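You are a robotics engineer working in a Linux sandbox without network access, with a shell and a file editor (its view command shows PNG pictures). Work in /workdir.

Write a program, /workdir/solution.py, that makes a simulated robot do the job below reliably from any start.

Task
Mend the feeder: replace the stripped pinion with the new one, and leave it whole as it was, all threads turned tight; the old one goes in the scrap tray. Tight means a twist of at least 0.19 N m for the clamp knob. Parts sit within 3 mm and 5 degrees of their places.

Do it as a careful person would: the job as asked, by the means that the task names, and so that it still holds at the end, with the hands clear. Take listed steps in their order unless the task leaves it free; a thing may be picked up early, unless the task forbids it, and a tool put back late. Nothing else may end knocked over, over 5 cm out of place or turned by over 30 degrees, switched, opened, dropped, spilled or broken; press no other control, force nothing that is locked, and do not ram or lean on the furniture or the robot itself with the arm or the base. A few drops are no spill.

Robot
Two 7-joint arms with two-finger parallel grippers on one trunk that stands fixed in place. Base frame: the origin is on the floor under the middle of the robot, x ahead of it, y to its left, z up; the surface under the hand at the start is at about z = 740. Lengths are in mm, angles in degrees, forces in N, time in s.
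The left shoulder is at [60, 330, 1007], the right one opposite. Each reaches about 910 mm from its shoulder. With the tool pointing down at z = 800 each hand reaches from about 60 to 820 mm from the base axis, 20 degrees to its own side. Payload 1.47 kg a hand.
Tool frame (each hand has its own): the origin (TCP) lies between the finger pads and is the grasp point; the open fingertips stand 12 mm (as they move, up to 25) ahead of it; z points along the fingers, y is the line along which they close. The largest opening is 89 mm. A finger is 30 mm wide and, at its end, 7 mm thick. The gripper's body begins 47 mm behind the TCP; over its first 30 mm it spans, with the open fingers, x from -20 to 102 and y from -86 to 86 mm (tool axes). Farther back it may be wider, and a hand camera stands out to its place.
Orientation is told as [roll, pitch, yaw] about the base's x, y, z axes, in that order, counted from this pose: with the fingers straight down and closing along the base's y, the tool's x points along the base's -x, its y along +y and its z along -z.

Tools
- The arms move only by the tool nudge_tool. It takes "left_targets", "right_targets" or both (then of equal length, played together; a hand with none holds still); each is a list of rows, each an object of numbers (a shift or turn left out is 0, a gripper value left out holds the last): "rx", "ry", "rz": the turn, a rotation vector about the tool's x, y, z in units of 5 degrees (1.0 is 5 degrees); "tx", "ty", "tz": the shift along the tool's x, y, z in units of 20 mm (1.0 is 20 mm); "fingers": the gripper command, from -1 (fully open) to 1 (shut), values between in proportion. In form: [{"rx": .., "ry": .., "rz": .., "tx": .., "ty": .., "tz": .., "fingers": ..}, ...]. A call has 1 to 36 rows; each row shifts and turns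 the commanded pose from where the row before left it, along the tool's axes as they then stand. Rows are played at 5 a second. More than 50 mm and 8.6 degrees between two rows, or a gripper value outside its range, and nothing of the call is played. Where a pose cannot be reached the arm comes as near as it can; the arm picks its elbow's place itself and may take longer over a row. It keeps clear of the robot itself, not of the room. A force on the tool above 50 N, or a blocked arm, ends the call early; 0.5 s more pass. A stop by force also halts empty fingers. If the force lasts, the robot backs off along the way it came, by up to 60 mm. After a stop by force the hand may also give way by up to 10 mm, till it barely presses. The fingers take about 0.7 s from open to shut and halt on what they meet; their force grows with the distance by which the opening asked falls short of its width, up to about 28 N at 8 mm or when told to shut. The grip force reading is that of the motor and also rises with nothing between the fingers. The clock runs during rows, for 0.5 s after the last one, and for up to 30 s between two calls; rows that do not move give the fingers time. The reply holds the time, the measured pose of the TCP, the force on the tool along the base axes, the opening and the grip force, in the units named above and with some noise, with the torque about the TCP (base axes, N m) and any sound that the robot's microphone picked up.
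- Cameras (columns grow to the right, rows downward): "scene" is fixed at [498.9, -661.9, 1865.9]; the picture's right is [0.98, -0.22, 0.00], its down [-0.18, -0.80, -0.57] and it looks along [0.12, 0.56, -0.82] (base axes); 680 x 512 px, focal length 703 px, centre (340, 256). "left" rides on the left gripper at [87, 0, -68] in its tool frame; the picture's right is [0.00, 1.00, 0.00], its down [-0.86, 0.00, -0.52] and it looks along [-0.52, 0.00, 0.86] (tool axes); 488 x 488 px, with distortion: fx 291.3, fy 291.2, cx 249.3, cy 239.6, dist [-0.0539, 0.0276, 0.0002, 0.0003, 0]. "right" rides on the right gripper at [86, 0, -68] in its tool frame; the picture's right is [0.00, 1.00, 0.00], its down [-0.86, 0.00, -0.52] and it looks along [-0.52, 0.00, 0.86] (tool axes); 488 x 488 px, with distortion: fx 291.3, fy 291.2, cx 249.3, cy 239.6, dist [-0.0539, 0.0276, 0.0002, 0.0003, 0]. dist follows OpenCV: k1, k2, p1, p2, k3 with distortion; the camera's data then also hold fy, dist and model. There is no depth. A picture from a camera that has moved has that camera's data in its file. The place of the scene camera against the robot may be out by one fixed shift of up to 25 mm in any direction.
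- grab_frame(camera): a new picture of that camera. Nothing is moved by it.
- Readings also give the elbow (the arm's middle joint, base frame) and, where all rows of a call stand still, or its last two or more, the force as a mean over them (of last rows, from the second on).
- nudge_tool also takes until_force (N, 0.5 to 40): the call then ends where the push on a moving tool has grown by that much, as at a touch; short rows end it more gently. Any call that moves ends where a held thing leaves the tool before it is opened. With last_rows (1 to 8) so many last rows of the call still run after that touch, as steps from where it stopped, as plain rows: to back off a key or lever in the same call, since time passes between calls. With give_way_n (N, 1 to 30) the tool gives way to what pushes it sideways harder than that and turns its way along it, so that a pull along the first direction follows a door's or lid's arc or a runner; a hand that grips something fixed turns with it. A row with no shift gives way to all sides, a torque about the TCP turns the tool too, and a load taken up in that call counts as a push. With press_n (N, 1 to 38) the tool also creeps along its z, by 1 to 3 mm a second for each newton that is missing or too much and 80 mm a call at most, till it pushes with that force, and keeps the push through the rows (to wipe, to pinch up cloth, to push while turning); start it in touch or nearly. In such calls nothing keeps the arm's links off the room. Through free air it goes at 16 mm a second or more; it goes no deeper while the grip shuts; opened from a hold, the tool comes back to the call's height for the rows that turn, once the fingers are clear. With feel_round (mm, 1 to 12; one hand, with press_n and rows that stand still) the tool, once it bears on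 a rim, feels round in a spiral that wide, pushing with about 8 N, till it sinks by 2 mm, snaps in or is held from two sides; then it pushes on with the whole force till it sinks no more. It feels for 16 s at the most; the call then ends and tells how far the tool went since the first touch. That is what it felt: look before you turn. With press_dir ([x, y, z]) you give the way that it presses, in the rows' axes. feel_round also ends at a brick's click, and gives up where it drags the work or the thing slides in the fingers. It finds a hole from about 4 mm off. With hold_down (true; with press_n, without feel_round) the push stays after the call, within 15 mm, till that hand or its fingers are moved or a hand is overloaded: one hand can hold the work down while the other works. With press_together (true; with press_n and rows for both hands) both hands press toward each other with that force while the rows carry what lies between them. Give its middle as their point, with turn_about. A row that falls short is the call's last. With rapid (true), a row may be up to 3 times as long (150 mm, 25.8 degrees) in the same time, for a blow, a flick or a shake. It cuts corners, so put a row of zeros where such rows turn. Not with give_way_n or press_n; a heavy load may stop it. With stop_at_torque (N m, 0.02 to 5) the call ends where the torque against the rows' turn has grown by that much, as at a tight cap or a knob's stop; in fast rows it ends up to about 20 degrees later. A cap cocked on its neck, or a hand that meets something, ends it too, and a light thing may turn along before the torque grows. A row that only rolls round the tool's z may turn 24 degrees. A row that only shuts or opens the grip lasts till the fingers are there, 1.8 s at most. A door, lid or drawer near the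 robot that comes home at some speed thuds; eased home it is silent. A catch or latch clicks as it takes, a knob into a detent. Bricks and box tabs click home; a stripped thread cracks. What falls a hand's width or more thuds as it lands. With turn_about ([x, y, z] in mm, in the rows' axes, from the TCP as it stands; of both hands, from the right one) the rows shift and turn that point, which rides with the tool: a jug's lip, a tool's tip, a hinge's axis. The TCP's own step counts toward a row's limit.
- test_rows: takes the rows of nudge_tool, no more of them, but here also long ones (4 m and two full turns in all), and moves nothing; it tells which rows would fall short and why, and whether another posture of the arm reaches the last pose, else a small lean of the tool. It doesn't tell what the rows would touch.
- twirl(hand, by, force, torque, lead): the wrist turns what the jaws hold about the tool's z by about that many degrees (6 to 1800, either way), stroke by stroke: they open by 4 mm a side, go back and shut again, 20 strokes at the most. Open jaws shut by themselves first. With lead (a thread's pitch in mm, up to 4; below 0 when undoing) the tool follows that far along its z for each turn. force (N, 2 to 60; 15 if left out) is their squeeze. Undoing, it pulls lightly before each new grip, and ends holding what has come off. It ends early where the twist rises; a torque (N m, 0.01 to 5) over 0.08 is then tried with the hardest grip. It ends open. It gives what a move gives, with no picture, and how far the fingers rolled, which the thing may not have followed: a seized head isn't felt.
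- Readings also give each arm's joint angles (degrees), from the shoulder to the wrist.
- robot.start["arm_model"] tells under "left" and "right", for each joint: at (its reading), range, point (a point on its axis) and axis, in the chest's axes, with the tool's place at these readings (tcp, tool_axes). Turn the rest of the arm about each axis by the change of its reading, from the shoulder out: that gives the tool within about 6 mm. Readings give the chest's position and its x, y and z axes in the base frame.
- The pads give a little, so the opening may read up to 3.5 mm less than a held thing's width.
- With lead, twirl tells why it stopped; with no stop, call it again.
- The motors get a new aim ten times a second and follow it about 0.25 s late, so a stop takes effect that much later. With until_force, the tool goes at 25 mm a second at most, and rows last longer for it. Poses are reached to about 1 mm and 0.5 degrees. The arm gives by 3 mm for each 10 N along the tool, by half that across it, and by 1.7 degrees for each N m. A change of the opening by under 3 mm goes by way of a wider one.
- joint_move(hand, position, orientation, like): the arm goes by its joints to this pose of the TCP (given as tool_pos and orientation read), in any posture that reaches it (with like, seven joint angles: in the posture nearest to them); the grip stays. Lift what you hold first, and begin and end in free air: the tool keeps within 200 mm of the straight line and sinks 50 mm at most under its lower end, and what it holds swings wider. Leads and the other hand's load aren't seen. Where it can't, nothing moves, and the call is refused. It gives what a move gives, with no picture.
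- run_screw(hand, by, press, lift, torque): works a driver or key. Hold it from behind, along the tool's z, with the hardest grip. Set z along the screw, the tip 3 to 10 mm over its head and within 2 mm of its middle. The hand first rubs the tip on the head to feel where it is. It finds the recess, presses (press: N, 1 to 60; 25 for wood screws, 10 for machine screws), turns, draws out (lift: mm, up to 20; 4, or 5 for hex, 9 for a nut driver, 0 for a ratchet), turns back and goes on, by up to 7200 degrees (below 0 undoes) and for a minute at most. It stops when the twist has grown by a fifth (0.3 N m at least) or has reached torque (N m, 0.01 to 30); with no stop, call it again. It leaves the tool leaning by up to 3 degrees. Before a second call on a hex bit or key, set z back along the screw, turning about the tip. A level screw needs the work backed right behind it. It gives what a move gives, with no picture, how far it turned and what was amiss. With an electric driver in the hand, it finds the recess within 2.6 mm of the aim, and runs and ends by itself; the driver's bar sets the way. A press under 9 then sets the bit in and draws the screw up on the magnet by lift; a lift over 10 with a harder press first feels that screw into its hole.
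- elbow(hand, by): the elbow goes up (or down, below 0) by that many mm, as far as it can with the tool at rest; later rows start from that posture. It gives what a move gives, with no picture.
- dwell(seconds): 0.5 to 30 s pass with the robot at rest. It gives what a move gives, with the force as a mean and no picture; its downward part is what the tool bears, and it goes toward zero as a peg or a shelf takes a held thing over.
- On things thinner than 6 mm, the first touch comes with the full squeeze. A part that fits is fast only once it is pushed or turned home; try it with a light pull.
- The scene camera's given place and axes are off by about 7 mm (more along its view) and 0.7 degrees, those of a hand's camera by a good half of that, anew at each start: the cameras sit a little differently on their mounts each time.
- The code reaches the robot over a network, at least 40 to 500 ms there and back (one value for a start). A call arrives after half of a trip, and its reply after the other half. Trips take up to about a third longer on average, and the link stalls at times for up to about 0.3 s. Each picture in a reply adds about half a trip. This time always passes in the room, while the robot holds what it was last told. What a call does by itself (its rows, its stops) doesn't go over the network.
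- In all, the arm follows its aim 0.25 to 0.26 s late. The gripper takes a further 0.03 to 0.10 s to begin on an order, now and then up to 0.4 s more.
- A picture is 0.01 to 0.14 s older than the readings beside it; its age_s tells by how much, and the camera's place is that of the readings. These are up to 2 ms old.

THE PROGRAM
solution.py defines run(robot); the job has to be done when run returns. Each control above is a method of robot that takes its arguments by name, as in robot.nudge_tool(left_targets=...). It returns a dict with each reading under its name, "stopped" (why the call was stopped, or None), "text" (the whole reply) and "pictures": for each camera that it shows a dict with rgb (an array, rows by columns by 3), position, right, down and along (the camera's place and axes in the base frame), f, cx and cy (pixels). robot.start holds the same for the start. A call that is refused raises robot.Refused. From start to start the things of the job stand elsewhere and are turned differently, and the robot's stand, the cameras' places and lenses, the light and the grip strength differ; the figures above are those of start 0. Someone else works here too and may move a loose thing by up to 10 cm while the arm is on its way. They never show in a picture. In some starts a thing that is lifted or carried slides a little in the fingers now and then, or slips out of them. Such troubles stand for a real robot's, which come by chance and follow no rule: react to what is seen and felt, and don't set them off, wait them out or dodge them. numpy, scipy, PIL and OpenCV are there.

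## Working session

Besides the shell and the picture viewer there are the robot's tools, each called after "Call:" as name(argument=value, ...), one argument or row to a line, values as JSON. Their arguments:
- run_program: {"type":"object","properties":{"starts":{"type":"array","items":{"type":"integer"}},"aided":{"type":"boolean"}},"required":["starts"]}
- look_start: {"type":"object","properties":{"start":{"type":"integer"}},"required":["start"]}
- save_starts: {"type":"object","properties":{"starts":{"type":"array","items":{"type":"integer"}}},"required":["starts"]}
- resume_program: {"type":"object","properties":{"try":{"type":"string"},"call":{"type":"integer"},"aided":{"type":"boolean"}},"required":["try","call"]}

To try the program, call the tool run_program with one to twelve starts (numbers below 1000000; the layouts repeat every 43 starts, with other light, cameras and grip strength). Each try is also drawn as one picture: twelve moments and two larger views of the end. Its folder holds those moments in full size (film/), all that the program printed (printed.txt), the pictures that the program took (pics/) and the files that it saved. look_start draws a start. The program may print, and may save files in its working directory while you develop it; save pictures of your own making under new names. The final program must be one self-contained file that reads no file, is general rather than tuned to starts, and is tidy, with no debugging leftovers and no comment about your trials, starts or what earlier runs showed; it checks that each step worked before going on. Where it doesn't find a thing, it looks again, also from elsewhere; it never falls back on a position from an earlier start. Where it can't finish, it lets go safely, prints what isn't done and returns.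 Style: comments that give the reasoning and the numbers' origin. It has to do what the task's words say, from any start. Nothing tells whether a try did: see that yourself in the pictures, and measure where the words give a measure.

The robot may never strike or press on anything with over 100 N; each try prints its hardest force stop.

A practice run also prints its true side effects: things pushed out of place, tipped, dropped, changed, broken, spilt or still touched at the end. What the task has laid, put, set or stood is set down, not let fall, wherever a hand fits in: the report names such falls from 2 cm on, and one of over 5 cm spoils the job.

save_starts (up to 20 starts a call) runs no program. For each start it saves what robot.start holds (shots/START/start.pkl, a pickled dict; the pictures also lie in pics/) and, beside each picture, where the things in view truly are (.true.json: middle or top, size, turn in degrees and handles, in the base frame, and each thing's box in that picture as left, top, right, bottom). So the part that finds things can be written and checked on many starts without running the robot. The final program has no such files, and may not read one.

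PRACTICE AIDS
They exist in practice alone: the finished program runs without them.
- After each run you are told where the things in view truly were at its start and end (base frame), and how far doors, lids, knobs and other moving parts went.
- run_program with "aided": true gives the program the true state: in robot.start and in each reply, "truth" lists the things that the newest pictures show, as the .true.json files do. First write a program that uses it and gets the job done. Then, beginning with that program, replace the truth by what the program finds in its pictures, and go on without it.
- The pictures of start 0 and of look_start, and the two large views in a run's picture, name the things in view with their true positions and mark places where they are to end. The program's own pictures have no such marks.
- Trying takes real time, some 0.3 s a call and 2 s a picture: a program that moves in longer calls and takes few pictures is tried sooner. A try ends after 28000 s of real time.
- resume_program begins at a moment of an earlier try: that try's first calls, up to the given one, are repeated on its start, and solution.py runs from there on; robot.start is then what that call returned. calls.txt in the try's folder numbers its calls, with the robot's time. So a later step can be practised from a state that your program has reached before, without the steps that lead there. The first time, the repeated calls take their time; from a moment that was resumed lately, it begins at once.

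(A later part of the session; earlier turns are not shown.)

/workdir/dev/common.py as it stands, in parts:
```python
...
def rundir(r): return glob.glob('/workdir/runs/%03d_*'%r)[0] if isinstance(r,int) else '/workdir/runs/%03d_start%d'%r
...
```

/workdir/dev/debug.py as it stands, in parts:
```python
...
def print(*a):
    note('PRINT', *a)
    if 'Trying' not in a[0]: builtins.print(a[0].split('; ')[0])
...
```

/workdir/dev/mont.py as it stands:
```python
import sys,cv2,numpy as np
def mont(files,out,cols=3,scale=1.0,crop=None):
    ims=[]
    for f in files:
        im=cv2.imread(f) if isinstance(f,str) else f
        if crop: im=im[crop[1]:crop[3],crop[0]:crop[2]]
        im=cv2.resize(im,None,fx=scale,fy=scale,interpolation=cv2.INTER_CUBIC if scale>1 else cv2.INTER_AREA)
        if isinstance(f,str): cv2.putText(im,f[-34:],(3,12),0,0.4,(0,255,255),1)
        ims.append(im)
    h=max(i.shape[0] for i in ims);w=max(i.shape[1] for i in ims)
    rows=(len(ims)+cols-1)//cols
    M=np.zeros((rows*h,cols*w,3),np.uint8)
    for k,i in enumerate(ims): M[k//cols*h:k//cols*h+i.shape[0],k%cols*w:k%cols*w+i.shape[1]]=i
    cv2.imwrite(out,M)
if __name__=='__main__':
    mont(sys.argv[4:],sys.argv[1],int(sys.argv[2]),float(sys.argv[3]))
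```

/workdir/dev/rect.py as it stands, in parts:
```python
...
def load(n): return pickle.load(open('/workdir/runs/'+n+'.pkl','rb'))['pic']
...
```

Call:
run_program(
  starts=[57,58,59,60,61,62,63,64,65,66,67,68],
  aided=true,
)

```text
start 57: the program ran to its end; ended at 1608 s after 575 calls; force stops 0; side effects: none; picture: runs/026_start57/film.png
truly, at the start (base frame, mm): new pinion middle [727.0, 186.0, 753.0], turned 131.0 degrees; gear bridge middle [655.0, 100.0, 836.0], turned -90.0 degrees; clamp knob middle [655.0, 166.0, 843.0], turned -90.0 degrees; clamp knob middle [655.0, 34.0, 843.0], turned -90.0 degrees; stripped pinion middle [655.0, 130.0, 811.0], turned -90.0 degrees; scrap tray top [526.0, -34.0, 744.0], turned -96.0 degrees; scrap tray middle [526.0, -34.0, 755.0], turned -96.0 degrees
truly, at the end (base frame, mm): new pinion middle [655.0, 130.0, 811.0], turned 90.0 degrees; gear bridge middle [656.0, 100.0, 836.0], turned -90.0 degrees; clamp knob middle [655.0, 166.0, 843.0], turned -127.0 degrees; clamp knob middle [655.0, 34.0, 843.0], turned -122.0 degrees; stripped pinion middle [527.0, -34.0, 757.0], turned -93.0 degrees; scrap tray top [526.0, -34.0, 744.0], turned -96.0 degrees; yellow relay middle [605.0, 495.0, 753.0], turned -84.0 degrees; terminal block middle [605.0, 555.0, 751.0], turned -94.0 degrees
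The feeder is mended.

start 58: the program ran to its end; ended at 1487 s after 400 calls; force stops 0; side effects: none; picture: runs/026_start58/film.png
truly, at the start (base frame, mm): new pinion middle [427.0, 146.0, 753.0], turned 95.0 degrees; gear bridge middle [655.0, -50.0, 836.0], turned -90.0 degrees; clamp knob middle [655.0, 16.0, 843.0], turned -90.0 degrees; clamp knob middle [655.0, -116.0, 843.0], turned -90.0 degrees; stripped pinion middle [655.0, -20.0, 811.0], turned -90.0 degrees; scrap tray top [515.0, -122.0, 744.0], turned -92.0 degrees; scrap tray middle [515.0, -122.0, 755.0], turned -92.0 degrees; yellow relay middle [605.0, 345.0, 753.0], turned -84.0 degrees; terminal block middle [605.0, 405.0, 751.0], turned -94.0 degrees; pad packet middle [725.0, 210.0, 751.0], turned -100.0 degrees
truly, at the end (base frame, mm): new pinion middle [655.0, -19.0, 811.0], turned 90.0 degrees; gear bridge middle [656.0, -49.0, 836.0], turned -90.0 degrees; clamp knob middle [655.0, 16.0, 843.0], turned -47.0 degrees; clamp knob middle [655.0, -116.0, 843.0], turned -23.0 degrees; stripped pinion middle [516.0, -121.0, 757.0], turned -89.0 degrees; scrap tray top [515.0, -122.0, 744.0], turned -92.0 degrees; terminal block middle [605.0, 405.0, 751.0], turned -94.0 degrees; yellow relay middle [605.0, 345.0, 753.0], turned -84.0 degrees; terminal block middle [605.0, 460.0, 751.0], turned -85.0 degrees; scrap tray middle [515.0, -122.0, 755.0], turned -92.0 degrees
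The feeder is mended.

start 59: the program ran to its end; ended at 1840 s after 637 calls; force stops 0; side effects: none; picture: runs/026_start59/film.png
truly, at the start (base frame, mm): new pinion middle [714.0, 59.0, 753.0], turned -150.0 degrees; gear bridge middle [605.0, 100.0, 836.0], turned -90.0 degrees; clamp knob middle [605.0, 166.0, 843.0], turned -90.0 degrees; clamp knob middle [605.0, 34.0, 843.0], turned -90.0 degrees; stripped pinion middle [605.0, 130.0, 811.0], turned -90.0 degrees; scrap tray top [632.0, -102.0, 744.0], turned -99.0 degrees; scrap tray middle [632.0, -102.0, 755.0], turned -99.0 degrees; clip packet middle [635.0, -360.0, 751.0], turned -1.0 degrees
truly, at the end (base frame, mm): new pinion middle [605.0, 130.0, 811.0], turned -150.0 degrees; gear bridge middle [606.0, 100.0, 836.0], turned 90.0 degrees; clamp knob middle [605.0, 166.0, 843.0], turned 42.0 degrees; clamp knob middle [605.0, 34.0, 843.0], turned -134.0 degrees; stripped pinion middle [632.0, -103.0, 757.0], turned -90.0 degrees; scrap tray top [632.0, -102.0, 744.0], turned -99.0 degrees; clip packet middle [635.0, -360.0, 751.0], turned -1.0 degrees
The feeder is mended.

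start 60: the program ran to its end; ended at 1658 s after 576 calls; force stops 0; side effects: none; picture: runs/026_start60/film.png
truly, at the start (base frame, mm): new pinion middle [585.0, 69.0, 753.0], turned -36.0 degrees; gear bridge middle [605.0, -100.0, 836.0], turned -90.0 degrees; clamp knob middle [605.0, -34.0, 843.0], turned -90.0 degrees; clamp knob middle [605.0, -166.0, 843.0], turned -90.0 degrees; stripped pinion middle [605.0, -70.0, 811.0], turned -90.0 degrees; scrap tray top [603.0, -340.0, 744.0], turned -96.0 degrees; yellow relay middle [555.0, 295.0, 753.0], turned -84.0 degrees; pad packet middle [675.0, 160.0, 751.0], turned -100.0 degrees; terminal block middle [555.0, 355.0, 751.0], turned -94.0 degrees; terminal block middle [555.0, 410.0, 751.0], turned -85.0 degrees; scrap tray middle [603.0, -340.0, 755.0], turned -96.0 degrees; fan cover middle [690.0, 345.0, 752.0], turned -88.0 degrees
truly, at the end (base frame, mm): new pinion middle [605.0, -70.0, 811.0], turned -150.0 degrees; gear bridge middle [605.0, -99.0, 836.0], turned -90.0 degrees; clamp knob middle [605.0, -34.0, 843.0], turned -64.0 degrees; clamp knob middle [605.0, -166.0, 843.0], turned -20.0 degrees; stripped pinion middle [602.0, -340.0, 757.0], turned 6.0 degrees; scrap tray top [603.0, -340.0, 744.0], turned -96.0 degrees; scrap tray middle [603.0, -340.0, 755.0], turned -96.0 degrees; clip packet middle [635.0, -560.0, 751.0], turned -1.0 degrees
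The feeder is mended.

start 61: the program ran to its end; ended at 1412 s after 414 calls; force stops 0; side effects: none; picture: runs/026_start61/film.png
truly, at the start (base frame, mm): new pinion middle [743.0, 8.0, 753.0], turned 85.0 degrees; gear bridge middle [655.0, 0.0, 836.0], turned -90.0 degrees; clamp knob middle [655.0, 66.0, 843.0], turned -90.0 degrees; clamp knob middle [655.0, -66.0, 843.0], turned -90.0 degrees; stripped pinion middle [655.0, 30.0, 811.0], turned -90.0 degrees; scrap tray top [626.0, -217.0, 744.0], turned -85.0 degrees; scrap tray middle [626.0, -217.0, 755.0], turned -85.0 degrees
truly, at the end (base frame, mm): new pinion middle [655.0, 30.0, 811.0], turned 90.0 degrees; gear bridge middle [655.0, 0.0, 836.0], turned -90.0 degrees; clamp knob middle [655.0, 66.0, 843.0], turned -125.0 degrees; clamp knob middle [601.0, -58.0, 751.0], turned -171.0 degrees; stripped pinion middle [630.0, -185.0, 756.0], turned 86.0 degrees; scrap tray top [626.0, -216.0, 744.0], turned -85.0 degrees
Stopped because the hands can't get at the clamp knob. Not done: tightening the second knob

start 62: the program ran to its end; ended at 1266 s after 356 calls; force stops 0; side effects: none; picture: runs/026_start62/film.png
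truly, at the start (base frame, mm): new pinion middle [670.0, 97.0, 753.0], turned 43.0 degrees; gear bridge middle [605.0, -50.0, 836.0], turned -90.0 degrees; clamp knob middle [605.0, 16.0, 843.0], turned -90.0 degrees; clamp knob middle [605.0, -116.0, 843.0], turned -90.0 degrees; stripped pinion middle [605.0, -20.0, 811.0], turned -90.0 degrees; scrap tray top [511.0, -266.0, 744.0], turned -82.0 degrees; scrap tray middle [511.0, -266.0, 755.0], turned -82.0 degrees; pad packet middle [675.0, 210.0, 751.0], turned -100.0 degrees; yellow relay middle [555.0, 345.0, 753.0], turned -84.0 degrees; terminal block middle [555.0, 405.0, 751.0], turned -94.0 degrees
truly, at the end (base frame, mm): new pinion middle [605.0, -20.0, 811.0], turned 30.0 degrees; gear bridge middle [605.0, -50.0, 836.0], turned -90.0 degrees; clamp knob middle [605.0, 16.0, 843.0], turned -122.0 degrees; clamp knob middle [605.0, -116.0, 843.0], turned 55.0 degrees; stripped pinion middle [527.0, -283.0, 757.0], turned 42.0 degrees; scrap tray top [511.0, -266.0, 744.0], turned -82.0 degrees; scrap tray middle [511.0, -266.0, 755.0], turned -82.0 degrees; clip packet middle [635.0, -510.0, 751.0], turned -1.0 degrees
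The feeder is mended.

start 63: the program ran to its end; ended at 1398 s after 510 calls; force stops 0; side effects: none; picture: runs/026_start63/film.png
truly, at the start (base frame, mm): new pinion middle [510.0, -137.0, 753.0], turned -115.0 degrees; gear bridge middle [605.0, -50.0, 836.0], turned -90.0 degrees; clamp knob middle [605.0, 16.0, 843.0], turned -90.0 degrees; clamp knob middle [605.0, -116.0, 843.0], turned -90.0 degrees; stripped pinion middle [605.0, -20.0, 811.0], turned -90.0 degrees; scrap tray top [552.0, -272.0, 744.0], turned -118.0 degrees; scrap tray middle [552.0, -272.0, 755.0], turned -118.0 degrees; pad packet middle [675.0, 210.0, 751.0], turned -100.0 degrees; yellow relay middle [555.0, 345.0, 753.0], turned -84.0 degrees
truly, at the end (base frame, mm): new pinion middle [605.0, -20.0, 811.0], turned -90.0 degrees; gear bridge middle [606.0, -49.0, 836.0], turned -90.0 degrees; clamp knob middle [605.0, 16.0, 843.0], turned -129.0 degrees; clamp knob middle [556.0, -7.0, 751.0], turned -156.0 degrees; stripped pinion middle [592.0, -260.0, 756.0], turned -80.0 degrees; scrap tray top [552.0, -271.0, 744.0], turned -118.0 degrees; scrap tray middle [552.0, -271.0, 755.0], turned -118.0 degrees; clip packet middle [635.0, -510.0, 751.0], turned -1.0 degrees
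Stopped because the clamp knob was not found. Not done: tightening the second knob

start 64: the program ran to its end; ended at 1274 s after 343 calls; force stops 0; side effects: none; picture: runs/026_start64/film.png
truly, at the start (base frame, mm): new pinion middle [682.0, 105.0, 753.0], turned 40.0 degrees; gear bridge middle [655.0, -50.0, 836.0], turned -90.0 degrees; clamp knob middle [655.0, 16.0, 843.0], turned -90.0 degrees; clamp knob middle [655.0, -116.0, 843.0], turned -90.0 degrees; stripped pinion middle [655.0, -20.0, 811.0], turned -90.0 degrees; scrap tray top [515.0, -120.0, 744.0], turned -104.0 degrees; scrap tray middle [515.0, -120.0, 755.0], turned -104.0 degrees; yellow relay middle [605.0, 345.0, 753.0], turned -84.0 degrees; pad packet middle [725.0, 210.0, 751.0], turned -100.0 degrees; terminal block middle [605.0, 405.0, 751.0], turned -94.0 degrees
truly, at the end (base frame, mm): new pinion middle [655.0, -20.0, 811.0], turned 30.0 degrees; gear bridge middle [655.0, -49.0, 836.0], turned -90.0 degrees; clamp knob middle [655.0, 16.0, 843.0], turned -15.0 degrees; clamp knob middle [655.0, -116.0, 843.0], turned -23.0 degrees; stripped pinion middle [517.0, -120.0, 757.0], turned -90.0 degrees; scrap tray top [515.0, -120.0, 744.0], turned -104.0 degrees; terminal block middle [605.0, 405.0, 751.0], turned -94.0 degrees; yellow relay middle [605.0, 345.0, 753.0], turned -84.0 degrees; terminal block middle [605.0, 460.0, 751.0], turned -85.0 degrees; scrap tray middle [515.0, -120.0, 755.0], turned -104.0 degrees
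The feeder is mended.

start 65: the program ran to its end; ended at 1296 s after 345 calls; force stops 0; side effects: none; picture: runs/026_start65/film.png
truly, at the start (base frame, mm): new pinion middle [597.0, 236.0, 753.0], turned 111.0 degrees; gear bridge middle [605.0, 0.0, 836.0], turned -90.0 degrees; clamp knob middle [605.0, 66.0, 843.0], turned -90.0 degrees; clamp knob middle [605.0, -66.0, 843.0], turned -90.0 degrees; stripped pinion middle [605.0, 30.0, 811.0], turned -90.0 degrees; scrap tray top [672.0, -201.0, 744.0], turned -86.0 degrees; pad packet middle [675.0, 260.0, 751.0], turned -100.0 degrees; scrap tray middle [672.0, -201.0, 755.0], turned -86.0 degrees; yellow relay middle [555.0, 395.0, 753.0], turned -84.0 degrees; terminal block middle [555.0, 455.0, 751.0], turned -94.0 degrees
truly, at the end (base frame, mm): new pinion middle [605.0, 30.0, 811.0], turned 90.0 degrees; gear bridge middle [605.0, 0.0, 836.0], turned -90.0 degrees; clamp knob middle [605.0, 66.0, 843.0], turned 6.0 degrees; clamp knob middle [605.0, -66.0, 843.0], turned -53.0 degrees; stripped pinion middle [672.0, -201.0, 757.0], turned -90.0 degrees; scrap tray top [672.0, -201.0, 744.0], turned -86.0 degrees; clip packet middle [635.0, -460.0, 751.0], turned -1.0 degrees
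The feeder is mended.

start 66: the program ran to its end; ended at 1640 s after 495 calls; force stops 0; side effects: none; picture: runs/026_start66/film.png
truly, at the start (base frame, mm): new pinion middle [400.0, 161.0, 753.0], turned 111.0 degrees; gear bridge middle [605.0, 0.0, 836.0], turned -90.0 degrees; clamp knob middle [605.0, 66.0, 843.0], turned -90.0 degrees; clamp knob middle [605.0, -66.0, 843.0], turned -90.0 degrees; stripped pinion middle [605.0, 30.0, 811.0], turned -90.0 degrees; scrap tray top [706.0, -173.0, 744.0], turned -81.0 degrees; yellow relay middle [555.0, 395.0, 753.0], turned -84.0 degrees; pad packet middle [675.0, 260.0, 751.0], turned -100.0 degrees; terminal block middle [555.0, 455.0, 751.0], turned -94.0 degrees
truly, at the end (base frame, mm): new pinion middle [605.0, 30.0, 811.0], turned 90.0 degrees; gear bridge middle [605.0, 0.0, 836.0], turned -90.0 degrees; clamp knob middle [605.0, 66.0, 843.0], turned 80.0 degrees; clamp knob middle [605.0, -66.0, 843.0], turned 114.0 degrees; stripped pinion middle [706.0, -172.0, 757.0], turned -90.0 degrees; scrap tray top [706.0, -173.0, 744.0], turned -81.0 degrees; clip packet middle [635.0, -460.0, 751.0], turned -1.0 degrees
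The feeder is mended.

start 67: the program ran to its end; ended at 1831 s after 772 calls; force stops 0; side effects: none; picture: runs/026_start67/film.png
truly, at the start (base frame, mm): new pinion middle [695.0, 95.0, 753.0], turned 159.0 degrees; gear bridge middle [605.0, 100.0, 836.0], turned -90.0 degrees; clamp knob middle [605.0, 166.0, 843.0], turned -90.0 degrees; clamp knob middle [605.0, 34.0, 843.0], turned -90.0 degrees; stripped pinion middle [605.0, 130.0, 811.0], turned -90.0 degrees; scrap tray top [605.0, -125.0, 744.0], turned -120.0 degrees; yellow relay middle [555.0, 495.0, 753.0], turned -84.0 degrees; scrap tray middle [605.0, -125.0, 755.0], turned -120.0 degrees; pad packet middle [675.0, 360.0, 751.0], turned -100.0 degrees
truly, at the end (base frame, mm): yellow relay middle [555.0, 495.0, 753.0], turned -84.0 degrees; terminal block middle [555.0, 555.0, 751.0], turned -94.0 degrees; terminal block middle [555.0, 610.0, 751.0], turned -85.0 degrees; clip packet middle [635.0, -360.0, 751.0], turned -1.0 degrees
Stopped because the clamp knob was not found. Not done: tightening the second knob

start 68: the program ran to its end; ended at 2077 s after 678 calls; force stops 0; side effects: none; picture: runs/026_start68/film.png
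truly, at the start (base frame, mm): new pinion middle [451.0, 83.0, 753.0], turned 176.0 degrees; gear bridge middle [605.0, 0.0, 836.0], turned -90.0 degrees; clamp knob middle [605.0, 66.0, 843.0], turned -90.0 degrees; clamp knob middle [605.0, -66.0, 843.0], turned -90.0 degrees; stripped pinion middle [605.0, 30.0, 811.0], turned -90.0 degrees; scrap tray top [500.0, -160.0, 744.0], turned -79.0 degrees; scrap tray middle [500.0, -160.0, 755.0], turned -79.0 degrees; yellow relay middle [555.0, 395.0, 753.0], turned -84.0 degrees; pad packet middle [675.0, 260.0, 751.0], turned -100.0 degrees; clip packet middle [635.0, -460.0, 751.0], turned -1.0 degrees; terminal block middle [555.0, 455.0, 751.0], turned -94.0 degrees
truly, at the end (base frame, mm): new pinion middle [605.0, 30.0, 811.0], turned 150.0 degrees; gear bridge middle [606.0, 0.0, 836.0], turned -90.0 degrees; clamp knob middle [605.0, 66.0, 843.0], turned 60.0 degrees; clamp knob middle [605.0, -66.0, 843.0], turned -54.0 degrees; stripped pinion middle [499.0, -160.0, 757.0], turned -90.0 degrees; scrap tray top [500.0, -160.0, 744.0], turned -79.0 degrees; yellow relay middle [555.0, 395.0, 753.0], turned -84.0 degrees; terminal block middle [555.0, 455.0, 751.0], turned -94.0 degrees; scrap tray middle [500.0, -160.0, 755.0], turned -79.0 degrees; clip packet middle [635.0, -460.0, 751.0], turned -1.0 degrees
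The feeder is mended.
```

```bash
cd /workdir/runs; grep -c 'INJECT' 026_*/log.txt | cut -d: -f2 | paste -sd+ | bc; grep -h 'PRINT Trying' 026_*/log.txt | sed 's/.*again: //' | sort | uniq -c; for s in 61 63 67; do echo == $s; tac 026_start$s/log.txt | sed '/INJECT/q' | tac | grep -v 'real time' | head -7 | sed 's/  */ /g; s/\.0\([],]\)/\1/g' | cut -c1-230; done; echo == 59; grep 'bridge' 026_start59/log.txt | grep 'found\|INJ' | sed 's/  */ /g; s/\.0\([],]\)/\1/g' | cut -c1-130; cat > ../dev/t13.py <<'E'
from common import *
import sys
r=(int(sys.argv[1]),int(sys.argv[2]));n0=int(sys.argv[3])
for f in sorted(glob.glob(rundir(r)+'/v*.pkl')):
    d=pickle.load(open(f,'rb'))
    if d['n']>n0:
        T=[(t['centre'],t['tilt']) for t in d['truth'] or [] if 'knob' in t['name'] and 'centre' in t and t['centre'][2]<835]
        if T: print(f[-8:-4],T,end='; ')
E
cd ../dev; python3 t13.py 26 67 $(grep INJECT ../runs/026_start67/log.txt | tail -1 | sed 's/\[//; s/ .*//') | cut -c1-600
```

```text
     52 a part slipped out of the fingers (injected).
      2 a part slipped out of the fingers.
      2 the clamp knob is no longer where it was.
      5 the clamp knob was not found.
      2 the fingers met something on their way down to the gear bridge.
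      1 the gear bridge is no longer where it was.
      9 the hands can't get at the clamp knob.
      2 the new pinion is no longer where it was.
== 61
[295 1035s] INJECT drop clamp knob row 2
[297 1038s] dropped near [593.8 -65.5 858.9]
[297 1038s] PRINT Trying again: a part slipped out of the fingers (injected).
[312 1068s] recognise clamp knob ['v047', 'v048'] [(0, 740, 0.68, 0.75), (42, 740, 0.47, 0.69), (42, 740, 0.4, 0.72), (90, 740, 0.37, 0.63), (90, 740, 0.3, 0.66), (180, 740, 0.34, 0.76)]
[312 1068s] recognise clamp knob ['v047', 'v048'] [(11, 738, 0.7, 0.75), (26, 736.5, 0.67, 0.77), (42, 736.3, 0.69, 0.78), (90, 736.2, 0.43, 0.68), (81, 735.9, 0.35, 0.66), (173, 741.7, 0.65, 0.77)]
[315 1078s] recognise clamp knob ['v047', 'v049'] [(0, 740, 0.67, 0.78), (42, 740, 0.48, 0.75), (42, 740, 0.5, 0.76), (90, 740, 0.52, 0.75), (90, 740, 0.41, 0.76), (180, 740, 0.65, 0.8)]
[315 1078s] recognise clamp knob ['v047', 'v049'] [(13, 737, 0.76, 0.78), (42, 735.4, 0.72, 0.79), (46, 735.7, 0.75, 0.8), (98, 735, 0.63, 0.77), (45, 735.5, 0.75, 0.79), (169, 740.3, 0.73, 0.78)]
== 63
[220 743s] INJECT drop gear bridge row 10
[222 748s] dropped near [576.5 -20.9 880.1]
[222 748s] PRINT Trying again: a part slipped out of the fingers (injected).
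[235 769s] recognise gear bridge ['v036', 'v037'] [(0, 740, 0.99, 0.97), (90, 740, 0.47, 0.68), (90, 740, 0.28, 0.68), (180, 740, 0.65, 0.85)]
[235 769s] found gear bridge true ([395, 11, 748], -107, 0) err [ 0.4 -0.3 0. ] yaw 0.5 tilt 0.0
[235 769s] plan gear bridge 5 right [ 395.4 10.73 768. 0. -0. 0. -106.54] [605.06 -49.8 855.86 0. -0. 0. -89.96]
[239 775s] confirm gear bridge v038 0.88 [-0.2 -0.42 0. ]
== 67
[477 1248s] INJECT drop clamp knob row 9
[479 1253s] dropped near [605. 33.6 883.8]
[479 1253s] PRINT Trying again: a part slipped out of the fingers (injected).
[507 1309s] recognise clamp knob ['v081', 'v084'] [(0, 740, 0.29, 0.25), (42, 740, 0.21, 0.33), (42, 740, 0.25, 0.34), (90, 740, 0.19, 0.29), (90, 740, 0.24, 0.3), (180, 740, 0.18, 0.28)]
[507 1309s] recognise clamp knob ['v081', 'v084'] [(41, 733.3, 0.37, 0.33), (55, 726.7, 0.34, 0.29), (56, 739.7, 0.28, 0.38), (108, 711.2, 0.19, 0.22), (60, 721.5, 0.29, 0.27), (129, 710.2, 0.36, 0.25)]
[522 1336s] recognise clamp knob ['v086', 'v089'] [(0, 740, 0.29, 0.31), (42, 740, 0.23, 0.37), (42, 740, 0.36, 0.38), (90, 740, 0.27, 0.34), (90, 740, 0.29, 0.33), (180, 740, 0.14, 0.32)]
[522 1336s] recognise clamp knob ['v086', 'v089'] [(74, 702.2, 0.4, 0.2), (59, 733.3, 0.31, 0.38), (58, 741.6, 0.44, 0.41), (101, 739.1, 0.27, 0.36), (58, 738.2, 0.24, 0.39), (140, 727.1, 0.24, 0.33)]
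== 59
[169 686s] INJECT drop gear bridge row 2
[187 716s] found gear bridge true ([476, 92, 751], -114, 176) err [0.2 0.2 0.1] yaw -0.2 tilt 176.0
[348 1034s] found gear bridge true ([379, 103, 748], -105, 180) err [-0.7 -0.5 0. ] yaw -0.3 tilt 180.0
[357 1049s] INJECT drop gear bridge row 10
[372 1074s] found gear bridge true ([400, 9, 748], -123, 180) err [-0.1 -0.1 0. ] yaw -0.4 tilt 180.0
[380 1090s] INJECT drop gear bridge row 0
[395 1113s] found gear bridge true ([399, 9, 748], -123, 180) err [-1.1 0. 0. ] yaw 0.5 tilt 180.0
[403 1127s] INJECT drop gear bridge row 10
[418 1153s] found gear bridge true ([446, -67, 748], -144, 0) err [-0.1 -0.4 0. ] yaw -0.4 tilt 0.0
[441 1193s] found gear bridge true ([526, 31, 759], 110, 8) err [0.1 0.7 0.1] yaw 0.1 tilt 8.7
[465 1245s] found gear bridge true ([526, 31, 759], 110, 8) err [0.3 0.8 0. ] yaw -0.0 tilt 8.5
[489 1300s] found gear bridge true ([526, 31, 759], 110, 8) err [0.4 0.5 0.3] yaw -0.0 tilt 8.6
[519 1353s] found gear bridge true ([446, -106, 748], 110, 0) err [0.2 0.2 0. ] yaw -0.2 tilt 0.0bash: bc: command not found
```

```bash
cd /workdir && ls && ls dev && wc -l src/* && cat dev/final.py && cat dev/build.sh
```

```text
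__pycache__
dev
pics
runs
shots
solution.py
src
start0
ba.py
build.sh
col.py
common.py
debug.py
exp.py
final.py
inhand.py
lay.py
lib0.py
m1.png
m2.png
mnt.py
mont.py
mounts.pkl
rec.sh
rect.py
show.py
src_018
sub.py
t1.py
t10.py
t11.py
t12.py
t13.py
t2.py
t3.py
t4.py
t5.py
t6.py
t7.py
t8.py
t9.py
x_drop.py
x_one.py
x_reach.py
x_tray.py
  107 src/1_head.py
  146 src/2_models.py
  288 src/3_vision.py
  139 src/4_arm.py
  344 src/5_bench.py
  590 src/6_job.py
 1614 total
import glob,re
s=''.join(open(f).read() for f in sorted(glob.glob('/workdir/src/*.py')))
s=''.join(l for l in s.splitlines(True) if not re.match(r'\s*(if best\[1\]: )?(note|audit|audit_hand|checkpoint)\(',l))
open('/workdir/solution.py','w').write(s.rstrip('\n')+'\n')
# build.sh [experiment.py|""] [state.pkl]
cd /workdir; cat src/*.py $1 dev/debug.py > solution.py
[ -n "$2" ] && python3 -c "import sys,zlib,base64;print('STATE =',base64.b64encode(zlib.compress(open('$2','rb').read())))" >> solution.py
python3 -m py_compile solution.py
```

```bash
cd /workdir && cat src/1_head.py src/2_models.py
```

```text
"""Mend the feeder: knobs off, bridge off, pinion changed, bridge on, knobs tight.

Lengths are in mm, angles in degrees, forces in N.  Sizes of the parts were
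measured in rectified close-ups; sizes of the robot come from its description.
Everything is located by fitting solid models to outlines in the hand cameras.
Where there is a choice of arm, grip or place, the one of least cost is taken;
costs only rank the choices, a unit being worth about a millimetre of travel.
"""
import contextlib
import itertools
import re

import cv2
import numpy as np
from scipy.ndimage import maximum_filter1d
from scipy.optimize import least_squares
from scipy.spatial.transform import Rotation

BENCH = 740.0
UP = np.array([0.0, 0.0, 1.0])


class Trouble(Exception):
    """A step did not work."""


# ---------------------------------------------------------------- geometry

def turn(vector):
    """Rotation matrix of a rotation vector."""
    return cv2.Rodrigues(np.radians(np.asarray(vector, float)))[0]


def turn_of(matrix):
    return Rotation.from_matrix(matrix).as_rotvec(degrees=True)


def spin(angle):
    return turn([0, 0, angle])


def wrap(angle, period=360.0):
    return (angle + period / 2) % period - period / 2


def heading(vector):
    return np.degrees(np.arctan2(vector[1], vector[0]))


def norm(vectors):
    return np.linalg.norm(vectors, axis=-1)


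class Pose:
    """A frame: its origin p and its axes, the columns of R."""

    def __init__(self, p=(0, 0, 0), R=np.eye(3)):
        self.p, self.R = np.array(p, float), np.array(R, float)

    def __call__(self, points):
        return np.asarray(points, float) @ self.R.T + self.p

    def __matmul__(self, other):
        return Pose(self(other.p), self.R @ other.R)

    def inverse(self):
        return Pose(-self.p @ self.R, self.R.T)

    def shifted(self, by):
        return Pose(self.p + by, self.R)

    def raised(self, by):
        return self.shifted(by * UP)

    def at_height(self, z):
        return self.raised(z - self.p[2])

    @property
    def yaw(self):
        return heading(self.R[:, 0])

    @property
    def tilt(self):
        return np.degrees(np.arccos(np.clip(self.R[2, 2], -1, 1)))


def prism(outline, low, high):
    return np.array([[x, y, z] for z in (low, high) for x, y in outline], float)


def box(x, y, z):
    return np.array(list(itertools.product(x, y, z)), float)


def circle(radius, count=24):
    angles = np.arange(count) * 2 * np.pi / count
    return radius * np.c_[np.cos(angles), np.sin(angles)]


def gear(teeth, root, tip, root_width, tip_width, low, high):
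    """Convex pieces of a spur gear with a tooth along x."""
    tooth = prism([(r, s * w / 2) for r, w in ((root - 0.5, root_width), (tip, tip_width))
                   for s in (-1, 1)], low, high)
    return ([prism(circle(root, 2 * teeth), low, high)]
            + [tooth @ spin(360 * k / teeth).T for k in range(teeth)])


def surface(pieces, spacing=7.0):
    """Points that fill convex pieces, for tests of clearance."""
    points = [np.linspace(a, b, int(norm(b - a) / spacing) + 2)
              for piece in pieces for a, b in itertools.combinations(piece, 2)]
    points = np.concatenate(list(pieces) + points)
    return points[np.unique(np.round(points / spacing), axis=0, return_index=True)[1]]


class Block:
    """An obstacle: the box round some points of a frame."""

    def __init__(self, pose, points):
        low, high = np.min(points, 0), np.max(points, 0)
        self.local, self.half = (pose @ Pose((low + high) / 2)).inverse(), (high - low) / 2

    def distance(self, points):
        out = abs(self.local(points)) - self.half
        return norm(np.maximum(out, 0)) + np.minimum(out.max(-1), 0)


# ---------------------------------------------------------------- models

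FINGERS_DOWN = np.diag([-1.0, 1.0, -1.0])
WIDE = 89.0
TIP = 25.0    # fingertips ahead of the TCP, at openings up to 34 mm


def finger_pieces(opening):
    """Convex pieces of both fingers in the tool frame.  They swing on links, so they draw back as they open."""
    tip = np.interp(opening, [34, 45, 60, 89], [TIP, 23.7, 21.3, 12])
    inner = opening / 2
    end, root, link = [box((-15, 15), (inner, outer), (z,)) for outer, z in
                       ((inner + 7, tip), (inner + 25, tip - 44), (60 + 0.3 * opening, -68))]
    finger = [np.r_[end, root], np.r_[root, link]]
    return finger + [piece * [1, -1, 1] for piece in finger]


PALM = box((-21, 27), (-50, 50), (-60, -47))
# Gripper body, wrist, the box on its back, the camera and its bracket.
HAND = surface([np.r_[box((-21, 21), (-42, 42), (-47,)), box((-42, 42), (-52, 52), (-160,))],
                prism(circle(58, 8), -310, -160), box((-60, -25), (-28, 28), (-145, -82)),
                box((72, 116), (-18, 18), (-105, -57)),
                np.r_[box((75, 100), (-8, 8), (-90,)), box((30, 50), (-8, 8), (-150,))]], 12.0)

# The feeder's frame lies on the bench under its middle, x from the wheel towards the pinion.
DECK = 58.0           # top of the deck, where the pinion sits
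POSTS = 88.0          # shoulders of the posts, where the bridge sits
CLAMP = 95.0          # top of the bridge's plate, where the knobs sit
STUDS = (66.0, -66.0)
SHAFT = 30.0
AXLE = -17.25         # 47.25 from the shaft: 12 and 30 teeth of module 2.25
HOUSING = [box((-79, 79), (-41.5, 41.5), (54, 57.7)), box((-74.6, 74.6), (-41.7, 41.7), (0, 3)),
           box((-72, 72), (-38, 38), (2, 55))]
WHEEL = gear(30, 31.3, 35.5, 4.3, 1.7, 59.2, 70.1)

# The frame of a loose part lies in the middle of its underside.
PINION = gear(12, 11.2, 15.2, 3.5, 1.7, 0, 12) + [prism(circle(9.5), 0, 26)]
KNOB = [np.r_[prism(circle(13.1), 5, 15), prism(circle(12), 5, 16)], prism(circle(7.5, 12), 0, 6)]
BRIDGE = [box((-79, 79), (-13, 13), (0, 7))] + [box((-47.5, 47.5), (9 * s, 13 * s), (0, 16)) for s in (-1, 1)]
TRAY = [box((-55, 55), (-50, 50), (0, 4))] + [
    piece * [s, s, 1] for s in (-1, 1) for piece in (     # two walls, a lip and a handle on either side
        box((-55, 55), (46, 50), (0, 30)), box((51, 55), (-50, 50), (0, 30)),
        box((-55, 55), (46, 54), (26, 30)), box((51, 64), (-50, 50), (21, 28)))]

# Boxes round all that is fixed on the feeder: housing, feet, wheel, axle, shaft, posts and studs.
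FRAME = ([box((-79, 79), (-42, 42), (0, DECK)), box((-96, 96), (-14, 14), (0, 8))]
         + [box((-34, 34), (-13, 13), (DECK, 70)) @ spin(a).T + [AXLE, 0, 0] for a in range(0, 180, 45)]
         + [box((x - r, x + r), (-r, r), (DECK, top)) for x, r, top in
            [(AXLE, 5, 100), (SHAFT, 4, 82)] + [(x, *size) for x in STUDS for size in ((7, POSTS), (3, 102))]])

# A leaflet is a card 420 wide that leans back by about 28 degrees; its frame lies in the middle of its foot.
CARD = box((0, 150), (-215, 215), (-80, 310))
CARD_LEAN = Pose(R=turn([0, 28, 0]))


class Part:
    """A loose thing: its model, and where it is thought to be.

    period: the turn about its axis after which it fits, and can be gripped, as before.
    rests:  the tilts in which it can lie on the bench.
    bands:  the heights between which it is gripped when it stands, and when it has fallen over.
    depth:  how far it slides down its studs or shaft.
    """

    def __init__(self, name, pieces, colour, period, rests=(0,), bands=None, depth=0):
        self.name, self.pieces, self.colour = name, pieces, colour
        self.period, self.rests, self.bands, self.depth = period, rests, bands, depth
        self.corners = np.concatenate(pieces)
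        self.points = surface(pieces)
        self.size = np.ptp(self.corners, axis=0)
        self.middle = self.size[2] / 2 * UP
        self.round = period < 180
        self.pose, self.seat = None, None
        self.known = False      # False while pose is only the place where it was last seen
        self.unmoved = False    # a search has found it just where it was thought to be

    def solid(self, pose=None):
        return [(pose or self.pose)(piece) for piece in self.pieces]

    def blocks(self):
        return [Block(self.pose, piece) for piece in ([self.corners] if self.round else self.pieces)]

    def bottom(self, pose=None):
        return (pose or self.pose)(self.corners)[:, 2].min()

    def resting(self, spot, axes, level=BENCH):
        """The pose with these axes whose middle is over the spot and whose lowest point is on the level."""
        pose = Pose(spot - axes @ self.middle, axes)
        return pose.raised(level - self.bottom(pose))

    def near_seat(self, within):
        return bool(self.seat) and norm(self.pose.p - self.seat.p) < within and self.pose.tilt < 2 * within

    def alike(self, pose):
        return [pose @ Pose(R=spin(angle)) for angle in range(0, 360, self.period)]

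    def grip_yaws(self):
        """The yaws of the hand at which the fingers close squarely on it."""
        if not self.round:
            return self.pose.yaw + np.array([0, 180])
        if 8 < self.pose.tilt < 172:      # on its side: across the rim
            return heading(self.pose.R[:, 2]) + np.array([0, 180])
        return self.pose.yaw + np.arange(0, 360, self.period)

    def grip(self, yaw, pitch=0, aside=0):
        """The tool's pose for gripping it, and its width between the fingers.

        pitch leans the hand about the line of closing, camera up; aside shifts it along the pads.
        """
        standing = self.pose.tilt <= 8
        low, high = self.bands[0 if standing else 1]
        axes = spin(yaw) @ FINGERS_DOWN @ turn([0, pitch, 0])
        aim = self.pose((low + high) / 2 * UP)
        between = self.corners[self.corners[:, 2] >= low] if standing else self.corners
        across = (self.pose(between) - aim) @ axes[:, 1]
        # The lower corner of a leaning finger must stay above the floor: first slide the pads, then raise them.
        room = aim[2] - self.bottom() - (low if standing else 2)
        sin, cos = np.sin(np.radians(pitch)), np.cos(np.radians(pitch))
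        depth = (high - low) / 2
        if pitch:
            aside -= np.clip((15 * abs(sin) + depth * cos - room) / abs(sin), 0, 9) * np.sign(sin)
        dip = 15 * abs(sin) + aside * sin + depth * cos
        place = aim + axes @ [-aside, (across.min() + across.max()) / 2, depth - TIP]
        return Pose(place, axes).raised(max(0, dip - room)), np.ptp(across)
```

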